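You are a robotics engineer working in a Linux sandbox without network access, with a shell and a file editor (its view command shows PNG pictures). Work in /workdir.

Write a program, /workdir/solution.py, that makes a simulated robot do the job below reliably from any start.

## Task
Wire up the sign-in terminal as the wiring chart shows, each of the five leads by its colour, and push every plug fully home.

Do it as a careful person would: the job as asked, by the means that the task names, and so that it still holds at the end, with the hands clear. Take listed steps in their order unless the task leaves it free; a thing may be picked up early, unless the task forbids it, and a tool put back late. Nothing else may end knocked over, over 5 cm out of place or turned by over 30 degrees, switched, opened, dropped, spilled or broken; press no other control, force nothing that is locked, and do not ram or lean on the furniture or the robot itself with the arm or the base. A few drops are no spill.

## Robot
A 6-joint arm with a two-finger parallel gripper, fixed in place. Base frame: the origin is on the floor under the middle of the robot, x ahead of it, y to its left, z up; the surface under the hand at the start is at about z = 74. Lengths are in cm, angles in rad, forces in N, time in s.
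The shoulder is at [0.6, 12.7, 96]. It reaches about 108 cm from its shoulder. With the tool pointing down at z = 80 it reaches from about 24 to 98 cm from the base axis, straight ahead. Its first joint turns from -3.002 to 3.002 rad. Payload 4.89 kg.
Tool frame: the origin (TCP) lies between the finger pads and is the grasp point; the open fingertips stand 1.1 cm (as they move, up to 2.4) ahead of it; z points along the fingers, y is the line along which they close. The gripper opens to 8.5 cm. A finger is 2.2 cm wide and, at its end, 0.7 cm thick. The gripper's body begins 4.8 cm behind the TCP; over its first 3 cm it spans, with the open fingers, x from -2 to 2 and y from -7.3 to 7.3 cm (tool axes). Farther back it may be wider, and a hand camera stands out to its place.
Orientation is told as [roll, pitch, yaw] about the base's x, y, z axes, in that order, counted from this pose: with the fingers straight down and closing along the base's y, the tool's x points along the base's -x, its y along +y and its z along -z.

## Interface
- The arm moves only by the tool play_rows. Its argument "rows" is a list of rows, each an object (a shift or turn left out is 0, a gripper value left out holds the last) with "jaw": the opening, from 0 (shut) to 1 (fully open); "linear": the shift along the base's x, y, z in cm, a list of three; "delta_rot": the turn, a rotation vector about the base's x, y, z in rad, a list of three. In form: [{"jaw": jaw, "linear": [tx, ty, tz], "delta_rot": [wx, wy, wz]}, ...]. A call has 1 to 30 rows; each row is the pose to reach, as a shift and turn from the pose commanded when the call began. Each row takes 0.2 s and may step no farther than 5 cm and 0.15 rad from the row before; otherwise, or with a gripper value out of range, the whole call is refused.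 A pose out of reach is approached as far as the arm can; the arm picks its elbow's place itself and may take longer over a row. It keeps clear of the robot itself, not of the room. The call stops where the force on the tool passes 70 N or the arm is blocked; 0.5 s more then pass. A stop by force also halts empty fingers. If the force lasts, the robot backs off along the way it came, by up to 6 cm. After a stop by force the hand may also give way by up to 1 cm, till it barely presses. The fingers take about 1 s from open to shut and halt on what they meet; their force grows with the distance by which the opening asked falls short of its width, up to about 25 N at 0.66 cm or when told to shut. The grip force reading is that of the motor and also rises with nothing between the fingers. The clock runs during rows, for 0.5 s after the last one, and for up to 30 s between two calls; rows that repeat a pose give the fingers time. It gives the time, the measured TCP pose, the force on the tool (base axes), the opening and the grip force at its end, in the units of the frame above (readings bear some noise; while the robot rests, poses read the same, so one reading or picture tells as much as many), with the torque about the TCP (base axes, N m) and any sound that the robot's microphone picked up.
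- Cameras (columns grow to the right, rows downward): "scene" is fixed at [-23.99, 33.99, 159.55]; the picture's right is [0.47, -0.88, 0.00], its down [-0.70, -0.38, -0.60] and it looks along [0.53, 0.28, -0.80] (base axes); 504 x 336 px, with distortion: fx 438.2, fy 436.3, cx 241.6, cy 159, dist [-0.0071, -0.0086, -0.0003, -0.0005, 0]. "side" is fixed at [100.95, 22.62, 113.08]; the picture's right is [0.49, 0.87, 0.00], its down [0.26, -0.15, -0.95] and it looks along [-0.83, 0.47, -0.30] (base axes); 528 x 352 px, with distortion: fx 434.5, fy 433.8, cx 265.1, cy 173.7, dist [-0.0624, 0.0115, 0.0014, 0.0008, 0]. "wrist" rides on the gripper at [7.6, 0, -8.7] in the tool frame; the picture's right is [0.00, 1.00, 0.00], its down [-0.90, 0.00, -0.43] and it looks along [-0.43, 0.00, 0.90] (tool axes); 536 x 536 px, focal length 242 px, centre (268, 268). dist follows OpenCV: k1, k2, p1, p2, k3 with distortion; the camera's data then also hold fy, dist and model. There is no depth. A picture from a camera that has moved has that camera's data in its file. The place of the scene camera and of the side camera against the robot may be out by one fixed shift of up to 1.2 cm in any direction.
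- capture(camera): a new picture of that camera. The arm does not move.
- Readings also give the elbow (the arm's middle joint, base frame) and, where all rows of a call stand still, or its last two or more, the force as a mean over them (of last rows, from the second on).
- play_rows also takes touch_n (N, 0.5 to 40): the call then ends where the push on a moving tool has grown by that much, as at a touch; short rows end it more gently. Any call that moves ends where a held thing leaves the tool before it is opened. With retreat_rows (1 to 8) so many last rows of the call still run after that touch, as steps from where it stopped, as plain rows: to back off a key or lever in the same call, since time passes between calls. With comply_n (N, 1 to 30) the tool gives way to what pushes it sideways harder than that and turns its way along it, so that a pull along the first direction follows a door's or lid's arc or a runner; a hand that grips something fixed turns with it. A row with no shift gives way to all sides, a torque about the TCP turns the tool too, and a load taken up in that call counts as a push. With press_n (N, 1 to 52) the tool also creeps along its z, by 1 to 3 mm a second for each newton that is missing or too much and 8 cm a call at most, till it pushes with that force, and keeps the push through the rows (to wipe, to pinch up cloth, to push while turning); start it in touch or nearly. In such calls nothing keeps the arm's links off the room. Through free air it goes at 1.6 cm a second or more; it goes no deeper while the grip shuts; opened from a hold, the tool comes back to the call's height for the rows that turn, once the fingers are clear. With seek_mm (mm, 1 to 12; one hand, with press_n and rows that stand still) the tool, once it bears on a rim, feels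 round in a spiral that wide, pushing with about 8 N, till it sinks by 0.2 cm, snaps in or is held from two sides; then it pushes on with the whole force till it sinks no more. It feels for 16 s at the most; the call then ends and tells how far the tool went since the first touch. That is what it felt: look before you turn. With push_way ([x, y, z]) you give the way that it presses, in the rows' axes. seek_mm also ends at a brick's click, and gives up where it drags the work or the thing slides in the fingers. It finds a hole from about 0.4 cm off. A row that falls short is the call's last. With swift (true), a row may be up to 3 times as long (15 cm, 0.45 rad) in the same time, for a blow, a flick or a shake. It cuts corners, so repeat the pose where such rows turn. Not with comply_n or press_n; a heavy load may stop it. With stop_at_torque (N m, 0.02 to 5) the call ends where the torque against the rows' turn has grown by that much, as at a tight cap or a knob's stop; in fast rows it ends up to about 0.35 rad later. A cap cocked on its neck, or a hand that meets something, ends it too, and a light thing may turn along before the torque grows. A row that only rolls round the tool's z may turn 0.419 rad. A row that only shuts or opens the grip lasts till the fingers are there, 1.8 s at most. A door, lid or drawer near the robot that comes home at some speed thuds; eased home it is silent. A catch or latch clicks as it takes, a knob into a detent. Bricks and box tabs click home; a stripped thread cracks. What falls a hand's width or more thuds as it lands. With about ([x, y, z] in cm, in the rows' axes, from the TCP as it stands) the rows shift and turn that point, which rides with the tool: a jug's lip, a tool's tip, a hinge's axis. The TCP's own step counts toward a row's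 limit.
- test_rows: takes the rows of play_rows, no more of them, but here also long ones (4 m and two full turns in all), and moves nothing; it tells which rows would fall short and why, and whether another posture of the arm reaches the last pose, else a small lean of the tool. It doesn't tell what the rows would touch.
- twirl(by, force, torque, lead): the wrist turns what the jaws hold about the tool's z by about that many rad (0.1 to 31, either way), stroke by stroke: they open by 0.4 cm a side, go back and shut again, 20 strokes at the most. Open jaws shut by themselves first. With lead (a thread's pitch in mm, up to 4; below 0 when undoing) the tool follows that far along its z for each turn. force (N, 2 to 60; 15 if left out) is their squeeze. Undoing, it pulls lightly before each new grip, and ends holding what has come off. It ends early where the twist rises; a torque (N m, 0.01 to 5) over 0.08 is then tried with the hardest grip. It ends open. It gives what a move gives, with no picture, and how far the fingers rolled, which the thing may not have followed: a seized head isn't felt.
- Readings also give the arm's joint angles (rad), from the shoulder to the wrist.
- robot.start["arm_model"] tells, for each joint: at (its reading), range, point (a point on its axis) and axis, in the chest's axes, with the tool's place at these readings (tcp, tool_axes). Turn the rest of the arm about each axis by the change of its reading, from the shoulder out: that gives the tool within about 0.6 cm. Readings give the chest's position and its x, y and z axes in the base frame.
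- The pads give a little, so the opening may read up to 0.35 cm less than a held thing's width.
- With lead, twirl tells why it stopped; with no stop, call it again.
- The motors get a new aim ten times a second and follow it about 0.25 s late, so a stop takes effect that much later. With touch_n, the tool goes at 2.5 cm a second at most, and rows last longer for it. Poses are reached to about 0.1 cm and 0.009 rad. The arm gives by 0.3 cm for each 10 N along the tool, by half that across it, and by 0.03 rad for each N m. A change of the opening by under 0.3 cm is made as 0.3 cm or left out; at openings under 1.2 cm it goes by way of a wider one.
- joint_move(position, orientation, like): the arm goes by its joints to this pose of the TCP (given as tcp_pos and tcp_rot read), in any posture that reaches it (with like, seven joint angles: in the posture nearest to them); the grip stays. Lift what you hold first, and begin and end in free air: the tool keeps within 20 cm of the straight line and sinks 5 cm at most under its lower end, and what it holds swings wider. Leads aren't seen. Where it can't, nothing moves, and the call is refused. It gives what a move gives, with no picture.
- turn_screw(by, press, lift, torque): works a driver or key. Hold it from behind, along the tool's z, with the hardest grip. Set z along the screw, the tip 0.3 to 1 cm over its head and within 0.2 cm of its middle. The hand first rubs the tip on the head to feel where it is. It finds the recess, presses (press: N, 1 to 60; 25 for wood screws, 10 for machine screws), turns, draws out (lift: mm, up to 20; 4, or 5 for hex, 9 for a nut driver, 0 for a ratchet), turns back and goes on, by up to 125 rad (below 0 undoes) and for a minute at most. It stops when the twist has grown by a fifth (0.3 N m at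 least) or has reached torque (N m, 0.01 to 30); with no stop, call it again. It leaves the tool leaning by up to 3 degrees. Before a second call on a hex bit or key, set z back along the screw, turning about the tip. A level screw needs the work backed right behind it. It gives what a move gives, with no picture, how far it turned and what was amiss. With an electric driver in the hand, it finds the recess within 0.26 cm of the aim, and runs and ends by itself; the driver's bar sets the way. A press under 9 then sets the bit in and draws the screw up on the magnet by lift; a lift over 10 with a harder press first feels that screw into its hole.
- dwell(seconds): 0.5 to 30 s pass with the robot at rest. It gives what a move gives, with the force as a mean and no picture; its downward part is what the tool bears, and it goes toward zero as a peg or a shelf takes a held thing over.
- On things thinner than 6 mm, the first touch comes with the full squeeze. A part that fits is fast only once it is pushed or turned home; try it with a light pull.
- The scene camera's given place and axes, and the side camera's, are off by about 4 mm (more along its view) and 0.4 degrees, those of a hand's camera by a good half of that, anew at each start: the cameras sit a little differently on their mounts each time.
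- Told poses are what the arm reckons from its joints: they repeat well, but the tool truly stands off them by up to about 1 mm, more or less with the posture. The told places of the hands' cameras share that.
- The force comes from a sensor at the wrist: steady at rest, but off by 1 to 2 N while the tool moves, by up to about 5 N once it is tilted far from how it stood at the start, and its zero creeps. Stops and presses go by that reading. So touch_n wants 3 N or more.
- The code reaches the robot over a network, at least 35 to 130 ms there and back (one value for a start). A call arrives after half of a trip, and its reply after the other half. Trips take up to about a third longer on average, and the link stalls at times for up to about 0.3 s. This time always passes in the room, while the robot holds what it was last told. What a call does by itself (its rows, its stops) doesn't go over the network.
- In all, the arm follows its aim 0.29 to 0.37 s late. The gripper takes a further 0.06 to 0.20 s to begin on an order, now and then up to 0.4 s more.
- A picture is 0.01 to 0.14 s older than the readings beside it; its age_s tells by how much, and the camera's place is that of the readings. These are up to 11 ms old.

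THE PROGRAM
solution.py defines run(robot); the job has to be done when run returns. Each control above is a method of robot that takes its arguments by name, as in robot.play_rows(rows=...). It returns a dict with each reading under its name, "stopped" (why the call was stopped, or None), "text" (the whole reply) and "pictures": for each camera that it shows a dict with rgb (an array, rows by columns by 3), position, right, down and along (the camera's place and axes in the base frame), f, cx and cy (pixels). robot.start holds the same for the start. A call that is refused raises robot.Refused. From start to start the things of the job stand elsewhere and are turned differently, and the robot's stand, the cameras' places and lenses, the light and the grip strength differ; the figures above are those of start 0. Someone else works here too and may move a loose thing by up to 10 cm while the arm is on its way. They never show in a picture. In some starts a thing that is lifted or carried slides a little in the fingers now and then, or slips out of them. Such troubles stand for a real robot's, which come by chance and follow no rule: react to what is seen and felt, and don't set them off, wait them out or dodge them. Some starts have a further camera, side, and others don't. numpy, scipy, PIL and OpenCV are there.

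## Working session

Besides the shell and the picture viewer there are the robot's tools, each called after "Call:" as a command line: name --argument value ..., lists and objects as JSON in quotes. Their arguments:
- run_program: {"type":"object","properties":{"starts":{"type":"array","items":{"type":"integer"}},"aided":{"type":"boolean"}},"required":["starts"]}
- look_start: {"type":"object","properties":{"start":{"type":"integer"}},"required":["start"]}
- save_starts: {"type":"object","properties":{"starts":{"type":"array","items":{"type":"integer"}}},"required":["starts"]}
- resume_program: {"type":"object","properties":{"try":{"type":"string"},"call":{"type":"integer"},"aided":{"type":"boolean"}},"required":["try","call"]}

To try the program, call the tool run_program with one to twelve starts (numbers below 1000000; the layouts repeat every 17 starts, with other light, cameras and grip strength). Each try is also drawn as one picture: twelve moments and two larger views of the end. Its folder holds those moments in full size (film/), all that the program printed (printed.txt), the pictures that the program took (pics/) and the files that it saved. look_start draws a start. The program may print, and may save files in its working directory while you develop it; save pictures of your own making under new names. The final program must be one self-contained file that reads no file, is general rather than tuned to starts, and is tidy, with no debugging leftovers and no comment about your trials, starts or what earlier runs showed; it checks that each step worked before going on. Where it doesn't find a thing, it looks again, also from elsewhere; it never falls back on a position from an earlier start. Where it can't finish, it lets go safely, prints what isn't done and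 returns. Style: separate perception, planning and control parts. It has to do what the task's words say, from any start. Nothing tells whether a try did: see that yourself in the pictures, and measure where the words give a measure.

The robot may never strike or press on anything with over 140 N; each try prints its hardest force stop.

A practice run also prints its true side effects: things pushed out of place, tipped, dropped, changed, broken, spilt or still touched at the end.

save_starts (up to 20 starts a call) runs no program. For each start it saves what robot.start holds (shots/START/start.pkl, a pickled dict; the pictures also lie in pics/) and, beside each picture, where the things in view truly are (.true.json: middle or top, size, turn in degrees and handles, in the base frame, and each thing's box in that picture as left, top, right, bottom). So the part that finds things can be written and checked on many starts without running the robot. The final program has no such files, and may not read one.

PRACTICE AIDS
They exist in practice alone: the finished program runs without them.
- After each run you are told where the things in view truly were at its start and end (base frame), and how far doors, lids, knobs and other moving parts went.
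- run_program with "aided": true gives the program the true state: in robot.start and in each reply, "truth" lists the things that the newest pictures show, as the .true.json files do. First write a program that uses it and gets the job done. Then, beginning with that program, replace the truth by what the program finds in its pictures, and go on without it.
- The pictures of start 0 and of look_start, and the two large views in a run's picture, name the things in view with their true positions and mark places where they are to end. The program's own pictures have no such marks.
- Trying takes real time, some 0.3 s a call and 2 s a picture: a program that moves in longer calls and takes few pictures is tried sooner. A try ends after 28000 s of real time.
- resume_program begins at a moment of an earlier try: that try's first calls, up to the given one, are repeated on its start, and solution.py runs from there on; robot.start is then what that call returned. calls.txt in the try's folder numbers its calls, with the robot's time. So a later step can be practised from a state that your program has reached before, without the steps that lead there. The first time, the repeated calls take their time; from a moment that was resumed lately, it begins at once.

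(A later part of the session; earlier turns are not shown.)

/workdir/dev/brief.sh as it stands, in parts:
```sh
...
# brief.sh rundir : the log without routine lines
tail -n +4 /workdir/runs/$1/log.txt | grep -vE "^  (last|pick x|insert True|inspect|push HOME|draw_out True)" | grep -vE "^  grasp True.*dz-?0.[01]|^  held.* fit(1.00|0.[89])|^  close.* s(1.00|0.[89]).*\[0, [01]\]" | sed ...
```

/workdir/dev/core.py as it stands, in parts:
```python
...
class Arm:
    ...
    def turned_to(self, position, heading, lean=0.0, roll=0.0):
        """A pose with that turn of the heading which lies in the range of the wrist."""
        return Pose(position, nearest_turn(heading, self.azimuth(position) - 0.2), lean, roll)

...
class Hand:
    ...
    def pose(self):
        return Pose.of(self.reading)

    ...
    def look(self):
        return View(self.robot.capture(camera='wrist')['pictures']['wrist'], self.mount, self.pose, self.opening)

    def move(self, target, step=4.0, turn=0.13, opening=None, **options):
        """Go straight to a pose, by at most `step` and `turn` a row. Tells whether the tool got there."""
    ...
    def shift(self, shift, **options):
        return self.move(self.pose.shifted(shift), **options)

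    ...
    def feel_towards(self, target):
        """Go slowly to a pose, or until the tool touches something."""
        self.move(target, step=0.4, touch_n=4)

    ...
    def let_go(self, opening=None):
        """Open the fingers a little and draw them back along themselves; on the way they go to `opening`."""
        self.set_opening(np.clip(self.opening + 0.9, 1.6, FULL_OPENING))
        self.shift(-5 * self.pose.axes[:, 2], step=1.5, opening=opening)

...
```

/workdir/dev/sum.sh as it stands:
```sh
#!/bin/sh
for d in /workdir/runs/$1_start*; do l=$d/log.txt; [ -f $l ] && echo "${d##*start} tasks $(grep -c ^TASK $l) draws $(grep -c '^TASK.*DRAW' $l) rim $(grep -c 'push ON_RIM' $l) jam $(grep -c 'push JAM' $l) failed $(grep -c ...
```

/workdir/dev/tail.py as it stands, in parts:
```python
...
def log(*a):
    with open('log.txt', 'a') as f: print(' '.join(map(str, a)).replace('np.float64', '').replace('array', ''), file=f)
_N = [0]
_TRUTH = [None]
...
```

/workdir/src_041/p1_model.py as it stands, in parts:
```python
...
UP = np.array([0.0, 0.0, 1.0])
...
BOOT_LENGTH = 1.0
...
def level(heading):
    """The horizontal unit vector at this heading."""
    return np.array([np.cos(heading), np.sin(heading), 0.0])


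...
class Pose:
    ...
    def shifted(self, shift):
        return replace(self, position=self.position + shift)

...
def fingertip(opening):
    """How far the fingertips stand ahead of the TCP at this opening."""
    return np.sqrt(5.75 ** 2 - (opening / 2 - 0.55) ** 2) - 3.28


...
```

```bash
cd /workdir && cp -r src src_042 && dev/sum.sh 042; grep -B6 -A4 STOP runs/042_start182/log.txt | cut -c1-170; grep -E 'inspect yellow|reseat' runs/042_start183/log.txt; grep -v -E 'push|last|grasp True|inspect|drawplan|pick x' runs/042_start179/log.txt | sed 's/  */ /g; s/seen.*setbacks/sb/; s/cov.beside//' | cut -c1-120 | awk '/yellow|NET|lay_down|short|put_back|heard|reseat|pick|held/' | head -150
```

```text
172 tasks 18 draws 7 rim 0 jam 0 failed 0 heard 0 reseat 0 carries 0 putback 0 stop 0 END t1029 v148 cpu118 []
173 tasks 14 draws 4 rim 0 jam 0 failed 0 heard 0 reseat 0 carries 0 putback 0 stop 0 END t926 v125 cpu89 []
174 tasks 20 draws 9 rim 0 jam 10 failed 0 heard 0 reseat 0 carries 0 putback 0 stop 0 END t1374 v159 cpu123 []
175 tasks 15 draws 5 rim 0 jam 0 failed 0 heard 0 reseat 0 carries 0 putback 0 stop 0 END t970 v130 cpu92 []
177 tasks 24 draws 10 rim 0 jam 0 failed 0 heard 1 reseat 1 carries 0 putback 0 stop 0 END t1429 v189 cpu172 []
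179 tasks 80 draws 22 rim 2 jam 6 failed 0 heard 14 reseat 14 carries 0 putback 0 stop 0 END t4580 v511 cpu292 ['NET']
181 tasks 17 draws 7 rim 0 jam 0 failed 0 heard 0 reseat 0 carries 0 putback 0 stop 0 END t1081 v140 cpu107 []
182 tasks 20 draws 6 rim 0 jam 0 failed 0 heard 0 reseat 0 carries 0 putback 1 stop 1 END t1202 v169 cpu127 []
183 tasks 22 draws 11 rim 0 jam 0 failed 0 heard 4 reseat 4 carries 0 putback 4 stop 0 END t1434 v180 cpu131 []
184 tasks 16 draws 6 rim 2 jam 0 failed 0 heard 0 reseat 0 carries 0 putback 2 stop 0 END t1051 v141 cpu113 []
185 tasks 21 draws 8 rim 0 jam 0 failed 0 heard 1 reseat 1 carries 0 putback 2 stop 0 END t1260 v170 cpu128 []
188 tasks 23 draws 9 rim 3 jam 2 failed 0 heard 4 reseat 4 carries 0 putback 0 stop 0 END t1633 v177 cpu149 []
  drawplan 10 end [ -5.4 -14.8   1. ] (([ 5.2, -5.2,  2.5]), (2.62), ([  8. , -15.8,   2.5]), (1.81))
  drawplan 25 end [ -5.4 -14.8   1. ] (([ 4.7, -4.9,  2.5]), (2.44), ([  7.5, -15.5,   2.5]), (1.61))
  grasp True lean0.00 roll-0.00 open1.6 dz0.03 w 0.32 29.5
TASK t726 v100 NETWORK BOX connect yellow [ 15.2 -11.3   0.6] h50 r1 roll1 s0.96 seen 4 of 4 setbacks 2
  close yellow [ 15.1 -11.4   0.5] h48 r2 roll7 s0.93  cov/beside [0, 1]
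  last [-0.01  0.02 -0.  ] s0.94
   STOP t744 stopped in row 4: the force on the tool passed its limit at 70 N (the readings a dict_keys(['jaw'])
  grasp False lean0.26 roll0.00 open2.6 dz0.44 w 1.15 0.0
  pick None
TASK t754 v106 NETWORK BOX connect yellow [ 16.3 -11.3   0.7] h40 r-0 roll1 s1.00 seen 4 of 4 setbacks 3
  close yellow [ 16.3 -11.3   0.6] h37 r2 roll6 s0.91  cov/beside [1, 1]
  reseat True POWER PACK False POWER True
  inspect yellow False [-0.17 -0.04  0.1 ] s0.90 h-1.0 
  inspect yellow False [0.   0.15 0.06] s0.99 h-1.5 
  reseat True CARD READER True CARD READER True
  reseat True READER True READER True
  reseat True NET True NET True
  inspect yellow False [ 0.02 -0.08  0.1 ] s0.95 h-1.3 
  inspect yellow False [-0.    0.16  0.03] s0.99 h-1.4 
wiring blue red green yellow black True
 held t223 v37 x-0.51 z2.30 lean11.6 s0.93 fit0.93 rise -5 y0.06 roll-0 w 1.4
 held t234 v38 x-0.53 z2.27 lean10.3 s1.00 fit1.00 rise 1 y0.05 roll-0 w 1.4
 held t300 v45 x-0.35 z2.63 lean12.8 s0.93 fit0.93 rise -1 y0.07 roll1 w 1.4
 held t307 v46 x-0.35 z2.62 lean12.3 s1.00 fit1.00 rise 1 y0.04 roll-1 w 1.4
 held t414 v58 x-0.18 z2.63 lean30.9 s0.86 fit0.86 rise -1 y-0.01 roll1 w 1.4
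 held t427 v59 x-0.18 z2.63 lean30.9 s0.86 fit0.59 rise 10 y-0.01 roll1 w 1.4
 first choice POWER DRAW in the way ['yellow']
TASK t464 v61 NETWORK BOX connect yellow [ 43.4 -17.8 0.6] h24 r0 roll2 s1.00 sb 0
 close yellow [ 43.4 -17.7 0.5] h23 r-1 roll-7 s1.00  [0, 0]
 held t488 v66 x-0.41 z2.55 lean16.8 s1.00 fit1.00 rise 1 y-0.04 roll0 w 1.4
 held t496 v67 x-0.36 z2.54 lean16.0 s1.00 fit1.00 rise 1 y-0.02 roll-1 w 1.4
TASK t536 v69 NET DRAW yellow [ 1.9 -15.7 0.7] h162 r-1 roll1 s0.61 sb 0
TASK t583 v74 NET connect yellow [ 22.5 -21.4 0.6] h154 r0 roll4 s0.87 sb 1
 close yellow [ 22.6 -21.6 0.8] h159 r3 roll-10 s0.92  [0, 1]
 pick None
TASK t616 v80 NET connect yellow [ 23.7 -17.4 0.6] h74 r0 roll-1 s0.98 sb 2
 close yellow [ 23.7 -17.4 0.7] h76 r-3 roll-5 s0.94  [0, 0]
 move short t638 v84 [69.46 48.52 81.9 ] 1.32 at [69.43 48.48 81.12] 1.32 stopped in row 6: the held thing left the tool
 held t715 v96 x-0.34 z2.45 lean19.3 s1.00 fit1.00 rise -1 y0.06 roll0 w 1.4
 held t722 v97 x-0.32 z2.46 lean19.8 s1.00 fit1.00 rise -1 y0.03 roll0 w 1.4
 first choice NET DRAW in the way ['black']
TASK t760 v99 NET DRAW yellow [ 21.4 -15.1 0.6] h78 r0 roll4 s0.91 sb 3
TASK t798 v104 NET connect yellow [ 23.8 -21. 0.6] h110 r0 roll-3 s1.00 sb 4
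 close yellow [ 23.7 -21. 0.8] h108 r-2 roll-1 s0.99 SIDE  [0, 0]
 held t821 v109 x-0.35 z2.45 lean19.2 s1.00 fit1.00 rise -2 y0.03 roll-1 w 1.2
 lay_down roll 0.01554136542475082 [-10.2 -20.6 3. ] 3.57
TASK t856 v111 NET connect yellow [-10.6 -20.8 0.7] h-174 r-1 roll-3 s0.91 sb 5
 close yellow [-10.6 -20.8 0.8] h-174 r-5 roll2 s0.87  [0, 1]
 held t879 v116 x-0.27 z2.33 lean11.7 s0.93 fit0.93 rise -4 y0.06 roll2 w 1.2
 lay_down roll -0.032296148235840594 [-10.6 -20.9 3. ] 3.58
 held t933 v123 x-0.41 z2.56 lean18.0 s1.00 fit1.00 rise -6 y0.03 roll-0 w 1.68
 held t936 v124 x-0.44 z2.55 lean17.5 s1.00 fit1.00 rise 1 y0.02 roll-1 w 1.68
 held t1037 v136 x-0.35 z2.50 lean18.9 s1.00 fit1.00 rise -0 y-0.03 roll-0 w 1.68
 held t1041 v137 x-0.38 z2.53 lean19.4 s1.00 fit1.00 rise -0 y-0.01 roll-0 w 1.73
 first choice NET DRAW in the way ['red']
 held t1100 v144 x-0.40 z2.50 lean18.2 s1.00 fit1.00 rise 1 y0.07 roll1 w 1.68
 held t1107 v145 x-0.32 z2.52 lean20.1 s0.94 fit0.94 rise -2 y0.04 roll0 w 1.73
 held t1167 v152 x-0.43 z2.48 lean18.5 s1.00 fit1.00 rise 0 y-0.04 roll-1 w 1.68
 held t1177 v153 x-0.43 z2.51 lean18.7 s1.00 fit1.00 rise -0 y-0.03 roll-0 w 1.73
 first choice NET DRAW in the way ['red']
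TASK t1214 v155 NET DRAW yellow [ -9.4 -18.1 1. ] h-137 r1 roll-7 s0.86 sb 6
TASK t1252 v160 NET MOVE None sb 7
 t1271 heard: pop
 held t1295 v163 x-0.36 z2.55 lean19.5 s1.00 fit1.00 rise -1 y0.01 roll0 w 1.4
 reseat True NETWORK BOX False NET True
TASK t1335 v165 NETWORK BOX DRAW yellow [ -4.9 -16.8 0.8] h59 r-0 roll-6 s0.81 sb 0
TASK t1370 v170 NETWORK BOX MOVE None sb 1
 t1387 heard: pop
 held t1412 v173 x-0.43 z2.49 lean20.1 s1.00 fit1.00 rise -2 y-0.00 roll-2 w 1.4
 reseat True NET False NETWORK BOX True
TASK t1504 v175 NET connect yellow [ -6.7 -24.2 0.8] h168 r-1 roll0 s0.99 sb 0
 close yellow [ -6.6 -24.2 0.7] h166 r-1 roll0 s1.00  [0, 0]
 held t1525 v180 x-0.39 z2.43 lean21.8 s0.84 fit0.84 rise -4 y-0.01 roll-1 w 1.2
 lay_down roll -0.9 [ 2.9 -20.9 3.9] 1.56
TASK t1551 v182 NET connect yellow [ 5. -19.7 0.8] h100 r-0 roll5 s1.00 sb 1
 close yellow [ 5. -19.7 0.8] h100 r-1 roll-0 s1.00 SIDE  [0, 0]
 held t1571 v187 x-0.28 z2.42 lean17.7 s1.00 fit1.00 rise 1 y0.01 roll-0 w 1.2
 lay_down roll -0.9 [ 2.9 -12.7 3.9] 1.57
TASK t1593 v189 NET DRAW yellow [ 5.3 -11.8 0.7] h78 r-1 roll9 s0.99 sb 2
TASK t1629 v194 NET connect yellow [ 9.1 -21.6 0.8] h114 r0 roll8 s1.00 sb 3
 close yellow [ 9.2 -21.5 0.7] h113 r-1 roll-5 s0.95  [0, 0]
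 held t1650 v199 x-0.38 z2.37 lean20.2 s1.00 fit1.00 rise -3 y0.01 roll-0 w 1.2
 lay_down roll 0.008706137418603377 [-10.2 -20.6 2.9] 3.57
TASK t1680 v201 NET connect yellow [-10.5 -21. 0.7] h-179 r-1 roll-0 s0.98 sb 4
 close yellow [-10.4 -21. 0.7] h-178 r0 roll1 s1.00  [0, 0]
 held t1702 v206 x-0.36 z2.40 lean20.1 s1.00 fit1.00 rise -1 y0.09 roll-1 w 1.2
 lay_down roll 0.01661197562681238 [-10.2 -20.6 2.9] 3.57
TASK t1733 v208 NET DRAW yellow [-10.4 -20.8 0.7] h-179 r-1 roll-1 s0.90 sb 5
TASK t1771 v213 NET connect yellow [ -4.1 -20.4 0.8] h142 r1 roll-8 s0.98 sb 6
 close yellow [ -4. -20.4 0.7] h140 r-3 roll-1 s0.95  [0, 0]
 held t1792 v218 x-0.34 z2.48 lean18.9 s1.00 fit1.00 rise -3 y0.06 roll-1 w 1.2
 lay_down roll 0.023911822145601613 [-10.3 -20.6 3. ] 3.56
TASK t1822 v220 NET MOVE None sb 7
 t1840 heard: pop
 held t1864 v223 x-0.32 z2.52 lean19.0 s1.00 fit1.00 rise -1 y0.02 roll-1 w 1.4
 reseat True NETWORK BOX False NET True
TASK t1905 v225 NETWORK BOX MOVE None sb 0
 t1922 heard: pop
 held t1946 v228 x-0.43 z2.52 lean21.1 s1.00 fit1.00 rise -2 y-0.07 roll-1 w 1.4
 reseat True NET False NETWORK BOX True
TASK t1986 v230 NET connect yellow [ -7.9 -22.1 0.8] h166 r-0 roll0 s0.99 sb 0
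 close yellow [ -7.8 -22.1 0.7] h165 r0 roll2 s1.00  [0, 0]
 held t2008 v235 x-0.19 z2.37 lean21.1 s0.88 fit0.88 rise -2 y0.04 roll1 w 1.2
 lay_down roll -0.9 [ 2.9 -20.7 3.9] 1.58
TASK t2034 v237 NET connect yellow [ 4.7 -19.7 0.7] h102 r-0 roll6 s1.00 sb 1
 close yellow [ 4.8 -19.7 0.8] h101 r-3 roll1 s1.00 SIDE  [0, 0]
 held t2054 v242 x-0.40 z2.42 lean18.6 s1.00 fit1.00 rise -2 y0.00 roll-0 w 1.2
 lay_down roll 0.008573667848983502 [-10.2 -20.7 3. ] 3.57
TASK t2083 v244 NET DRAW yellow [-10.7 -21. 0.7] h-178 r-1 roll-2 s0.93 sb 2
TASK t2122 v249 NET connect yellow [ -1. -19.8 0.8] h134 r1 roll-3 s1.00 sb 3
 close yellow [ -0.9 -19.8 0.7] h133 r-1 roll0 s0.95  [0, 0]
 held t2142 v254 x-0.34 z2.45 lean20.4 s1.00 fit1.00 rise -2 y0.04 roll-1 w 1.2
 lay_down roll 0.02641351880020104 [-10.2 -20.6 3. ] 3.56
TASK t2171 v256 NET connect yellow [-10.6 -20.9 0.7] h-178 r-1 roll-2 s0.98 sb 4
 close yellow [-10.6 -20.8 0.7] h-177 r0 roll0 s1.00  [0, 0]
 held t2193 v261 x-0.35 z2.35 lean20.1 s0.91 fit0.91 rise -1 y0.03 roll2 w 1.2
 lay_down roll 0.9 [ 6.6 -20.8 3.9] 1.59
TASK t2219 v263 NET DRAW yellow [ 3.5 -20.6 0.8] h115 r0 roll3 s1.00 sb 5
TASK t2257 v268 NET connect yellow [ 13.3 -23.8 0.7] h129 r1 roll10 s1.00 sb 6
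 close yellow [ 13.4 -23.7 0.7] h128 r-2 roll3 s0.97  [0, 0]
 held t2278 v273 x-0.31 z2.39 lean20.1 s1.00 fit1.00 rise -3 y0.05 roll-1 w 1.2
 lay_down roll 0.9 [ 6.7 -20.8 3.9] 1.57
TASK t2304 v275 NET MOVE None sb 7
 t2322 heard: pop
 held t2346 v278 x-0.40 z2.52 lean19.3 s1.00 fit1.00 rise -0 y0.00 roll1 w 1.4
 reseat True NETWORK BOX False NET True
TASK t2387 v280 NETWORK BOX MOVE None sb 0
 t2404 heard: pop
 held t2428 v283 x-0.38 z2.45 lean20.6 s1.00 fit1.00 rise -2 y0.00 roll-1 w 1.4
 reseat True NET False NETWORK BOX True
TASK t2468 v285 NET connect yellow [ -6.9 -24.4 0.9] h170 r0 roll0 s0.96 sb 0
 close yellow [ -6.8 -24.4 0.7] h169 r-0 roll0 s0.99  [0, 0]
 held t2490 v290 x-0.40 z2.34 lean23.1 s0.95 fit0.95 rise -4 y0.01 roll-5 w 1.2
 lay_down roll -0.9 [ 2.9 -20.9 3.9] 1.53
TASK t2516 v292 NET connect yellow [ 4.7 -19.7 0.7] h102 r-0 roll4 s1.00 sb 1
 close yellow [ 4.8 -19.7 0.8] h102 r-0 roll0 s1.00 SIDE  [0, 0]
 held t2536 v297 x-0.40 z2.42 lean20.3 s1.00 fit1.00 rise -2 y0.03 roll-1 w 1.2
 lay_down roll 0.01809408189224504 [-10.2 -20.6 2.9] 3.57
TASK t2564 v299 NET DRAW yellow [-10.5 -21. 0.7] h-176 r-1 roll-2 s0.90 sb 2
TASK t2604 v304 NET connect yellow [ -0.2 -20.8 0.8] h134 r1 roll-6 s0.99 sb 3
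 close yellow [ -0.2 -20.8 0.8] h133 r-3 roll1 s0.97  [0, 0]
 held t2624 v309 x-0.28 z2.44 lean19.2 s1.00 fit1.00 rise -3 y0.06 roll-2 w 1.2
 lay_down roll 0.032655133255650504 [-10.3 -20.6 3. ] 3.56
TASK t2654 v311 NET connect yellow [-10.7 -20.9 0.7] h-178 r-1 roll-2 s0.95 sb 4
 close yellow [-10.6 -20.9 0.7] h-177 r0 roll1 s1.00  [0, 0]
 held t2675 v316 x-0.35 z2.42 lean21.9 s0.86 fit0.86 rise -2 y0.05 roll-0 w 1.2
 lay_down roll 0.004711268172542082 [-10.1 -20.6 2.9] 3.57
TASK t2707 v318 NET DRAW yellow [-10.6 -20.8 0.8] h-178 r-1 roll-1 s0.93 sb 5
TASK t2745 v323 NET connect yellow [ -3.7 -20.5 0.9] h147 r0 roll-5 s0.97 sb 6
 close yellow [ -3.6 -20.5 0.7] h143 r-4 roll-5 s0.90  [0, 0]
 held t2766 v328 x-0.29 z2.43 lean17.2 s1.00 fit1.00 rise -2 y0.06 roll-1 w 1.2
 lay_down roll 0.018100091945982166 [-10.4 -20.7 3. ] 3.57
TASK t2796 v330 NET MOVE None sb 7
 t2815 heard: pop
 held t2839 v333 x-0.33 z2.48 lean19.3 s1.00 fit1.00 rise -0 y-0.01 roll0 w 1.4
 reseat True NETWORK BOX False NET True
TASK t2880 v335 NETWORK BOX MOVE None sb 0
 t2898 heard: pop
 held t2922 v338 x-0.34 z2.48 lean21.1 s1.00 fit1.00 rise -2 y0.00 roll-2 w 1.4
 held t3048 v339 x-0.37 z2.50 lean21.4 s1.00 fit1.00 rise -1 y0.01 roll-2 w 1.4
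 reseat True NET False NETWORK BOX True
TASK t3087 v341 NET connect yellow [ -7.4 -22.2 0.9] h161 r1 roll0 s0.98 sb 0
 close yellow [ -7.3 -22.2 0.8] h159 r-2 roll-0 s1.00  [0, 0]
 held t3108 v346 x-0.32 z2.37 lean21.0 s0.86 fit0.86 rise -4 y0.01 roll-0 w 1.2
 lay_down roll 0.9 [ 6.6 -20.8 3.9] 1.57
TASK t3133 v348 NET connect yellow [ 3.9 -20.3 0.7] h115 r1 roll5 s1.00 sb 1
 close yellow [ 4. -20.3 0.8] h115 r-1 roll-3 s0.98  [0, 0]
 held t3154 v353 x-0.23 z2.44 lean20.4 s1.00 fit1.00 rise -3 y0.02 roll-1 w 1.2
 lay_down roll 0.010764499587512688 [-10.3 -20.7 3. ] 3.57
```

```bash
cd /workdir; cat dev/mkresume.py; cat dev/extra.py | cut -c1-200; ls dev/*.py | tr '\n' ' '; awk '{print}' runs/042_start179/calls.txt | grep -n -E ' 8[12][0-9]\.' | cut -c1-110 | head -30; ls runs | grep -E '^03[4-9]'
```

```text
# mkresume.py RUN START OPEN_PORT[,OPEN_PORT...] -> dev/extra.py
from lib import *
d=rundir(int(sys.argv[1]),int(sys.argv[2])); opened=sys.argv[3].split(',')
st=station_of(d); mount=pickle.load(open(sorted(glob.glob(d+'/v*.pkl'))[-1],'rb'))['mount']
open('extra.py','w').write(f'''
def _resume(robot):
    hand, arm = Hand(robot), Arm({ {k:v for k,v in pickle.load(open('/workdir/shots/'+sys.argv[2]+'/start.pkl','rb')).items() if k not in ('pictures','text')} })
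    scout = Scout(hand, arm)
    hand.mount = np.array({mount.tolist()})
    row = Row(np.array({st.row.origin.tolist()}), {float(st.row.heading)})
    scout.station = Station(row, [Port(n, np.array(p), KINDS[k], b, c, n not in {opened}) for n, p, k, b, c in {[(p.name,p.position.tolist(),KINDS.index(p.kind),float(p.box_height),p.colour) for p in st.ports]}])
    scout.row, hand.table = row, row.table
    _pickle.dump((row.origin, row.heading, [(p.name, p.position, KINDS.index(p.kind), p.box_height, p.colour) for p in scout.station.ports]), open('station.pkl', 'wb'))
    log('\\n\\n')
    Fitter.MOST_TASKS = 22
    try:
        Fitter(hand, arm, scout).wire_up()
    except Exception:
        log(__import__('traceback').format_exc())
    scout.go_to(REST_VIEWPOINT)
    log('END')
run = _resume
''')

def _resume(robot):
    hand, arm = Hand(robot), Arm({'stopped': None, 'time_s': 0.0, 'tcp_pos': [34.19, 45.26, 102.9], 'tcp_rot': [-0.002, 0.002, 0.0], 'wrist_force': [0.0, 0.0, 0.0], 'ft_torque': [0.0, 0.0, 0.0], 'grip
    scout = Scout(hand, arm)
    hand.mount = np.array([-0.1010738275062981, -0.017097633185028268, -0.3451611133529317, 0.00038800621712322563, 0.001609071076437075, 0.0023883141443038955])
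    row = Row(np.array([30.899703165443423, 66.88412973647624, 73.93475467208853]), 1.5710334703984217)
    scout.station = Station(row, [Port(n, np.array(p), KINDS[k], b, c, n not in ['BADGE PRINTER', 'CARD READER', 'PRINTER', 'READER', 'NETWORK BOX']) for n, p, k, b, c in [('BADGE PRINTER', [-0.505260
    scout.row, hand.table = row, row.table
    _pickle.dump((row.origin, row.heading, [(p.name, p.position, KINDS.index(p.kind), p.box_height, p.colour) for p in scout.station.ports]), open('station.pkl', 'wb'))
    log('\n\n')
    Fitter.MOST_TASKS = 22
    try:
        _experiment(Fitter(hand, arm, scout))
    except Exception:
        log(__import__('traceback').format_exc())
    hand.set_down(); scout.go_to(REST_VIEWPOINT)
    log('END')
run = _resume

_PLAN = [('mid', 0.0), ('far', 0.0), ('far', 0.0), ('far', 0.9)]
def _experiment(f):
    hand, scout, row, poses = f.hand, f.scout, f.row, f.poses
    port = f.station.open_ports('yellow')[0]; other = f.station.filled_ports('yellow')[0]
    a = np.radians(21.7); fw = np.array([-np.cos(a), 0, np.sin(a)]); sd = np.array([0, 1., 0])
    held = Plug('yellow', port.kind, np.array([-0.35, 0, 2.36]), np.array([fw, sd, np.cross(fw, sd)]).T, 1.0, True)
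    for L, turn, head, roll, lift in _PLAN2:
        upright = poses.pose_for(held, row.point(26, -15, 0.8))
        end = f.station.seated(other).rear + L * level(row.heading - turn)
        pose = replace(upright, heading=upright.heading + head, roll=roll)
        pose = poses.above_table(pose.placing(held.rear, np.append(end[:2], 74.8)), 3.0, 0.45 if roll else 0.12)
        log('LAY', L, turn, head, roll, lift, poses.is_clear(pose, 3.0))
        if lift: hand.draw_towards(pose.shifted(lift * UP))
        hand.draw_towards(pose.shifted(3 * UP)); hand.feel_towards(pose); hand.let_go()
        for _ in range(2):
            lvs = scout.look_closely(pose.position)
            sheet = Sheet.around(pose.position * [1, 1, 0] + [0, 0, 74.6], row.right, -row.inward, 24, 24, 0.1)
            guess = spot_plugs(lvs, sheet, 'yellow', port.kind)
            if not guess: log('not seen'); return
            plug = fit_lying_plug(lvs, guess[0])
            grip = poses.plug_grip(plug, port, False, [])
            if not grip: log('no grip'); return
            held = grip and hand.hover_over(grip) and f.take(plug, grip)
            if held: break
        else:
            return
        log('RESULT on_side', held.on_side)
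        hand.draw_towards(grip.pose.shifted(5 * UP))
_PLAN2 = [(20, 2.3, -2.0, 0, 24), (25, 2.0, -1.2, 0.9, 0), (20, 2.2, 1.0, -0.9, 0), (30, 2.0, 0.0, 0.9, 0), (16, 2.3, -1.2, 0.9, 0), (16, 2.3, -1.2, -0.9, 0),
          (25, 2.2, -3.3, 0, 0), (20, 2.2, 1.5, 0, 20), (33, 2.1, -1.5, 0.9, 0), (22, 2.2, 0, 0, 22)]
462:462 810.6 s play_rows
463:463 811.9 s play_rows
464:464 812.0 s capture
465:465 813.8 s play_rows
466:466 815.5 s play_rows
467:467 818.0 s play_rows
468:468 821.0 s play_rows
469:469 821.1 s capture
470:470 826.9 s play_rows
035_start137
036_start137
037_start137
038_start137
039_start137
```

Call:
save_starts --starts '[179]'

```text
shots/179: start.pkl, pics/000_scene.true.json, pics/000_wrist.true.json, pics/000_side.true.json
```

```bash
cd /workdir/dev && grep -n -A22 "^def fingertip" ../src/p1_model.py | cut -c1-130; grep -n "BODY_LENGTH.*=" ../src/p1_model.py | head -2; cp extra.py extra_137.py; python mkresume.py 42 179 "BADGE PRINTER,CARD READER,PRINTER,READER,NET" && sed -i 's/Fitter(hand, arm, scout).wire_up()/_experiment(Fitter(hand, arm, scout))/' extra.py && cp extra.py extra_base.py && cat > exp1.py <<'EOF'

def _yellow(f, tag):
    f.hand.look()
    ts = [t for t in _TRUTH[0] or [] if t['name'] == 'yellow plug' and t['centre'][2] < 76.5 or t['name'] == 'yellow plug' and t['centre'][1] < 62]
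    log(tag, 'v%d' % (_N[0] - 1), [{k: v for k, v in t.items() if k not in ('name', 'box')} for t in ts], f.hand.reading['wrist_force'])
    return ts and ts[0]
def _sweep(f, centre, heading, sign, s, arc):
    hand, table = f.hand, f.row.table
    across, opening = sign * level(heading + np.pi / 2), 4.0
    def at(x, z): return f.poses.arm.turned_to(np.append((centre + across * (0.6 + x + opening / 2))[:2], table + z + fingertip(opening)), heading)
    hand.move(at(-2.4, 3.0), step=1, opening=opening); hand.move(at(-2.4, s), step=1)
    for i, phi in enumerate(np.linspace(0, np.pi / 2, 7)):
        hand.move(at(-1.2 * np.cos(phi) + s * np.sin(phi), 1.2 * np.sin(phi) + s * np.cos(phi) - 0.05 if arc else s), step=0.3)
        if i in (2, 4, 6): _yellow(f, '   phi%d' % i)
    hand.shift(4 * UP, step=1)
    return _yellow(f, 'AFTER sign%d s%.2f arc%d' % (sign, s, arc))
def _experiment(f):
    hand = f.hand
    _yellow(f, 'held')
    hand.feel_towards(hand.pose.shifted(-5 * UP)); hand.let_go()
    t = _yellow(f, 'down')
    for sign, s, arc in ((1, 1.05, 0), (-1, 1.05, 0), (1, 1.05, 1), (-1, 1.05, 1)):
        h = np.radians(t['yaw'] + 90); c = np.array(t['centre']) + level(h) * (BOOT_LENGTH - 1.3) / 2
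        t = _sweep(f, c, h, sign, s, arc)
EOF
cat extra_base.py exp1.py > extra.py; cd .. && ./build.sh dev dev/extra.py
```

```text
125:def fingertip(opening):
126-    """How far the fingertips stand ahead of the TCP at this opening."""
127-    return np.sqrt(5.75 ** 2 - (opening / 2 - 0.55) ** 2) - 3.28
128-
129-
130-def gripper_parts(opening):
131-    """The corners of convex parts that enclose the gripper, in the tool frame."""
132-    half, tip = opening / 2, fingertip(opening)
133-    swing = 0.8 * (1 - opening / FULL_OPENING)
134-    knuckle = (3.06 + 3.15 * np.cos(swing) + 0.38 * np.sin(swing), -8.35 + 3.15 * np.sin(swing))
135-    finger = [cuboid((-PAD_HALF_WIDTH, PAD_HALF_WIDTH), (half, half + PAD_THICKNESS), (tip - 3.8, tip)),
136-              cuboid((-0.9, 0.9), (half, half + 1.45), (tip - 3.8, tip - 1.0)),
137-              np.vstack([cuboid((-1.4, 1.4), (half, half + 1.6), (tip - 3.6,)),
138-                         cuboid((-1.4, 1.4), (half, half + 3.2), (tip - 4.7, tip - 5.7))]),
139-              np.vstack([cuboid((-2, 2), (half + 0.1, half + 1.45), (tip - 3.8, tip - 5)),
140-                         cuboid((-2, 2), (0.6, 2), (-7.75,))]),
141-              np.vstack([cuboid((-1.2, 1.2), (half + 1.9, half + 3.2), (tip - 5.1,)),
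142-                         cuboid((-1.2, 1.2), (3, knuckle[0] + 0.7), (knuckle[1] - 0.7, knuckle[1] + 0.3))])]
143-    return finger + [part * [1, -1, 1] for part in finger] + [cuboid((-3.2, 3.2), (-3.8, 3.8), (-8.5, -6.2))]
144-
145-
146-@dataclass(frozen=True)
147-class Row:
27:BODY_LENGTH, BODY_HEIGHT, BODY_ROUNDING = 2.8, 1.2, 0.24
1998 solution.py
```

Call:
resume_program --try "042_start179" --call 469 --aided true

```text
start 179: the program ran to its end; ended at 904 s after 65 calls; force stops 0; side effects: none; picture: runs/044_start179/film.png
truly, at the start (base frame, cm): blue lead middle [31.5, 58.3, 74.2]; blue plug middle [53.5, 54.9, 74.6], turned -99.0 degrees; blue plug middle [9.6, 61.6, 74.6], turned 81.0 degrees; red lead middle [36.3, 47.3, 74.2]; red plug middle [14.3, 49.9, 74.6], turned 83.0 degrees; red plug middle [58.3, 44.7, 74.6], turned -97.0 degrees; green lead middle [39.9, 61.0, 74.5]; green plug middle [61.8, 64.1, 74.6], turned -87.0 degrees; green plug middle [18.2, 60.9, 74.8], turned 76.0 degrees; yellow lead middle [57.0, 49.0, 74.2]; yellow plug middle [34.6, 50.1, 74.6], turned 87.0 degrees; yellow plug middle [79.3, 47.9, 74.6], turned -93.0 degrees; black lead middle [47.3, 59.8, 74.2]; black plug middle [69.2, 56.5, 74.6], turned -99.0 degrees; black plug middle [25.8, 64.6, 74.6], turned 76.0 degrees
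truly, at the end (base frame, cm): blue lead middle [27.6, 50.1, 74.5]; blue plug middle [48.9, 54.5, 74.6], turned -79.0 degrees; blue plug middle [9.6, 55.0, 74.7], turned 25.0 degrees; red lead middle [36.4, 47.2, 74.2]; red plug middle [14.4, 49.9, 74.6], turned 84.0 degrees; red plug middle [58.3, 44.4, 74.6], turned -98.0 degrees; green lead middle [55.1, 55.0, 75.2]; green plug middle [64.3, 65.8, 77.0], turned 0.0 degrees; green plug middle [46.0, 65.8, 77.0], turned 0.0 degrees; yellow lead middle [77.5, 47.6, 74.9]; yellow plug middle [69.4, 43.3, 74.7], turned -164.0 degrees; yellow plug middle [72.8, 65.7, 77.0], turned 0.0 degrees; black lead middle [68.4, 55.7, 75.4]; black plug middle [81.3, 65.5, 77.0], turned 0.0 degrees; black plug middle [55.7, 65.5, 77.0], turned 1.0 degrees; wiring chart middle [50.3, 87.4, 88.7], turned 2.0 degrees
```

```bash
cd /workdir; cat runs/044_start179/log.txt | tail -60; ls runs | tail -5
```

```text
held v0 [{'centre': [69.8, 46.2, 79.6], 'size': [1.4, 1.2, 5.1], 'yaw': -40.0, 'tilt': 90, 'foot_top_z': [78.9, 80.4]}] [0.4, -0.7, -0.2]
down v1 [{'centre': [69.7, 46.0, 74.7], 'size': [1.4, 1.2, 5.1], 'yaw': -175.0, 'tilt': 90, 'foot_top_z': [74.0, 75.4]}] [0.7, -0.9, 0.3]
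   phi2 v2 [{'centre': [70.5, 46.0, 74.7], 'size': [1.4, 1.2, 5.1], 'yaw': 177.0, 'tilt': 90, 'foot_top_z': [74.0, 75.4]}] [-0.2, 0.1, -0.2]
   phi4 v3 [{'centre': [71.2, 46.0, 74.7], 'size': [1.4, 1.2, 5.1], 'yaw': 24.0, 'tilt': 90, 'foot_top_z': [74.0, 75.4]}] [-0.5, -0.5, -0.1]
   phi6 v4 [{'centre': [72.0, 46.0, 74.7], 'size': [1.4, 1.2, 5.1], 'yaw': 28.0, 'tilt': 90, 'foot_top_z': [74.0, 75.4]}] [-0.2, -0.6, -0.4]
AFTER sign1 s1.05 arc0 v5 [{'centre': [72.0, 46.0, 74.7], 'size': [1.4, 1.2, 5.1], 'yaw': 173.0, 'tilt': 90, 'foot_top_z': [74.0, 75.4]}] [0.1, -0.4, -0.4]
   phi2 v6 [{'centre': [71.1, 45.4, 74.7], 'size': [1.4, 1.2, 5.1], 'yaw': -179.0, 'tilt': 90, 'foot_top_z': [74.0, 75.4]}] [0.4, -0.5, -0.4]
   phi4 v7 [{'centre': [70.5, 44.9, 74.7], 'size': [1.4, 1.2, 5.1], 'yaw': 22.0, 'tilt': 90, 'foot_top_z': [74.0, 75.4]}] [0.1, -0.2, 0.1]
   phi6 v8 [{'centre': [70.0, 44.4, 74.7], 'size': [1.4, 1.2, 5.1], 'yaw': -169.0, 'tilt': 90, 'foot_top_z': [74.0, 75.4]}] [0.4, -0.9, 0.2]
AFTER sign-1 s1.05 arc0 v9 [{'centre': [70.0, 44.4, 74.7], 'size': [1.4, 1.2, 5.1], 'yaw': -179.0, 'tilt': 90, 'foot_top_z': [74.0, 75.4]}] [0.3, -0.2, 0.0]
   phi2 v10 [{'centre': [70.6, 44.4, 74.7], 'size': [1.4, 1.2, 5.1], 'yaw': -177.0, 'tilt': 90, 'foot_top_z': [74.0, 75.4]}] [0.3, -0.4, -0.1]
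   phi4 v11 [{'centre': [70.6, 44.4, 74.7], 'size': [1.4, 1.2, 5.1], 'yaw': -177.0, 'tilt': 90, 'foot_top_z': [74.0, 75.4]}] [0.1, -0.5, 0.3]
   phi6 v12 [{'centre': [70.8, 44.4, 74.8], 'size': [1.4, 1.2, 5.1], 'yaw': 15.0, 'tilt': 90, 'foot_top_z': [74.0, 75.7]}] [-1.8, 1.0, 6.8]
AFTER sign1 s1.05 arc1 v13 [{'centre': [70.6, 44.3, 74.7], 'size': [1.4, 1.2, 5.1], 'yaw': -173.0, 'tilt': 90, 'foot_top_z': [74.0, 75.4]}] [0.0, -0.4, -0.2]
   phi2 v14 [{'centre': [70.1, 43.9, 74.7], 'size': [1.4, 1.2, 5.1], 'yaw': -169.0, 'tilt': 90, 'foot_top_z': [74.0, 75.4]}] [0.3, -0.5, 0.3]
   phi4 v15 [{'centre': [70.1, 43.9, 74.7], 'size': [1.4, 1.2, 5.1], 'yaw': -165.0, 'tilt': 90, 'foot_top_z': [74.0, 75.4]}] [0.6, -0.2, -0.1]
   phi6 v16 [{'centre': [69.9, 43.9, 74.7], 'size': [1.4, 1.2, 5.1], 'yaw': -161.0, 'tilt': 90, 'foot_top_z': [74.0, 75.5]}] [2.7, 0.8, 5.0]
AFTER sign-1 s1.05 arc1 v17 [{'centre': [69.4, 43.3, 74.7], 'size': [1.4, 1.2, 5.1], 'yaw': -164.0, 'tilt': 90, 'foot_top_z': [74.0, 75.4]}] [0.4, -0.2, -0.6]
END
042_start183
042_start184
042_start185
042_start188
044_start179
```

```bash
cd /workdir; cat dev/exp1.py; cat dev/extra_base.py; wc -l src/*.py
```

```text
def _yellow(f, tag):
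    f.hand.look()
    ts = [t for t in _TRUTH[0] or [] if t['name'] == 'yellow plug' and t['centre'][2] < 76.5 or t['name'] == 'yellow plug' and t['centre'][1] < 62]
    log(tag, 'v%d' % (_N[0] - 1), [{k: v for k, v in t.items() if k not in ('name', 'box')} for t in ts], f.hand.reading['wrist_force'])
    return ts and ts[0]
def _sweep(f, centre, heading, sign, s, arc):
    hand, table = f.hand, f.row.table
    across, opening = sign * level(heading + np.pi / 2), 4.0
    def at(x, z): return f.poses.arm.turned_to(np.append((centre + across * (0.6 + x + opening / 2))[:2], table + z + fingertip(opening)), heading)
    hand.move(at(-2.4, 3.0), step=1, opening=opening); hand.move(at(-2.4, s), step=1)
    for i, phi in enumerate(np.linspace(0, np.pi / 2, 7)):
        hand.move(at(-1.2 * np.cos(phi) + s * np.sin(phi), 1.2 * np.sin(phi) + s * np.cos(phi) - 0.05 if arc else s), step=0.3)
        if i in (2, 4, 6): _yellow(f, '   phi%d' % i)
    hand.shift(4 * UP, step=1)
    return _yellow(f, 'AFTER sign%d s%.2f arc%d' % (sign, s, arc))
def _experiment(f):
    hand = f.hand
    _yellow(f, 'held')
    hand.feel_towards(hand.pose.shifted(-5 * UP)); hand.let_go()
    t = _yellow(f, 'down')
    for sign, s, arc in ((1, 1.05, 0), (-1, 1.05, 0), (1, 1.05, 1), (-1, 1.05, 1)):
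        h = np.radians(t['yaw'] + 90); c = np.array(t['centre']) + level(h) * (BOOT_LENGTH - 1.3) / 2
        t = _sweep(f, c, h, sign, s, arc)

def _resume(robot):
    hand, arm = Hand(robot), Arm({'stopped': None, 'time_s': 0.0, 'tcp_pos': [47.58, 30.39, 109.35], 'tcp_rot': [0.0, 0.0, 0.0], 'wrist_force': [0.0, 0.0, 0.0], 'ft_torque': [0.0, 0.0, 0.0], 'gripper_width': 8.53, 'finger_force': 0.1, 'joint angles': [0.368, 0.019, 0.0, 1.679, 1.698, 1.571, 0.368], 'elbow': [6.49, 0.91, 138.52], 'chest position': [0.01, -0.01, 96.01], 'chest axes': [[1.0, -0.0004, 0.0], [0.0004, 1.0, 0.0], [0.0, 0.0, 1.0]], 'arm_model': {'at': [0.36809, 0.01885, 0.0, 1.67831, 1.69803, 1.57045, 0.36757], 'range': [[-2.96706, 2.96706], [-1.65806, 1.95477], [0.0, 0.0], [0.03491, 2.86234], [-1.15192, 4.76475], [-2.96706, 2.96706], [-3.05433, 3.05433]], 'point': [[6.0, 0.0, 0.0], [1.03, 12.88, 0.0], [1.03, 12.88, 0.0], [6.5, 0.94, 42.49], [42.78, 14.94, 37.55], [38.21, 26.79, 37.55], [47.55, 30.39, 27.56]], 'axis': [[0.0, 0.0, 1.0], [-0.3599, 0.933, 0.0], [0.0, 0.0, 0.0], [-0.3599, 0.933, 0.0], [0.3599, -0.933, 0.0], [-0.933, -0.3599, -0.0009], [0.0007, 0.0006, -1.0]], 'slides': [False, False, False, False, False, False, False], 'tcp': [47.56, 30.4, 13.35], 'tool_axes': [[-1.0, -0.0006, -0.0007], [-0.0006, 1.0, 0.0006], [0.0007, 0.0006, -1.0]]}})
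    scout = Scout(hand, arm)
    hand.mount = np.array([0.11502232742968826, -0.030389078998635372, -0.21869215444807213, -0.0005424706430431526, -0.0007194677601494631, -0.001370681888666084])
    row = Row(np.array([45.959243325285215, 66.91086233183023, 73.91430510145196]), 1.572692069876038)
    scout.station = Station(row, [Port(n, np.array(p), KINDS[k], b, c, n not in ['BADGE PRINTER', 'CARD READER', 'PRINTER', 'READER', 'NET']) for n, p, k, b, c in [('BADGE PRINTER', [14.444641943424744, 66.85380082342519, 76.91589357576883], 0, 7.479757105810805, 'blue'), ('CARD READER', [26.445654413546233, 66.9105785926916, 76.90252016488483], 0, 6.0, 'red'), ('PRINTER', [36.34841549044273, 66.87804559155762, 76.92788434355093], 0, 6.0, 'blue'), ('READER', [41.14589162547815, 66.87852972965537, 76.93003532992542], 0, 6.0, 'red'), ('CHIME', [45.94369787156308, 66.89112115848756, 76.91346648030348], 2, 6.0, 'green'), ('NET', [50.735943518058974, 66.92226774580573, 76.91514372260045], 1, 6.0, 'yellow'), ('POWER', [55.53511244211203, 66.92761505723138, 76.91542304766419], 3, 6.0, 'black'), ('DOOR CHIME', [64.23425951792655, 66.93326017340534, 76.89448440785202], 2, 6.197143622467308, 'green'), ('NETWORK BOX', [72.73735663363115, 66.99261596289244, 76.85837494101182], 1, 6.0, 'yellow'), ('POWER PACK', [81.25370250765667, 66.97620537140219, 76.87968953407918], 3, 6.0, 'black')]])
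    scout.row, hand.table = row, row.table
    _pickle.dump((row.origin, row.heading, [(p.name, p.position, KINDS.index(p.kind), p.box_height, p.colour) for p in scout.station.ports]), open('station.pkl', 'wb'))
    log('\n\n')
    Fitter.MOST_TASKS = 22
    try:
        _experiment(Fitter(hand, arm, scout))
    except Exception:
        log(__import__('traceback').format_exc())
    scout.go_to(REST_VIEWPOINT)
    log('END')
run = _resume
   22 src/p0_head.py
  321 src/p1_model.py
  384 src/p2_survey.py
  284 src/p3_leads.py
  387 src/p4_plan.py
  146 src/p5_control.py
  315 src/p6_job.py
 1859 total
```

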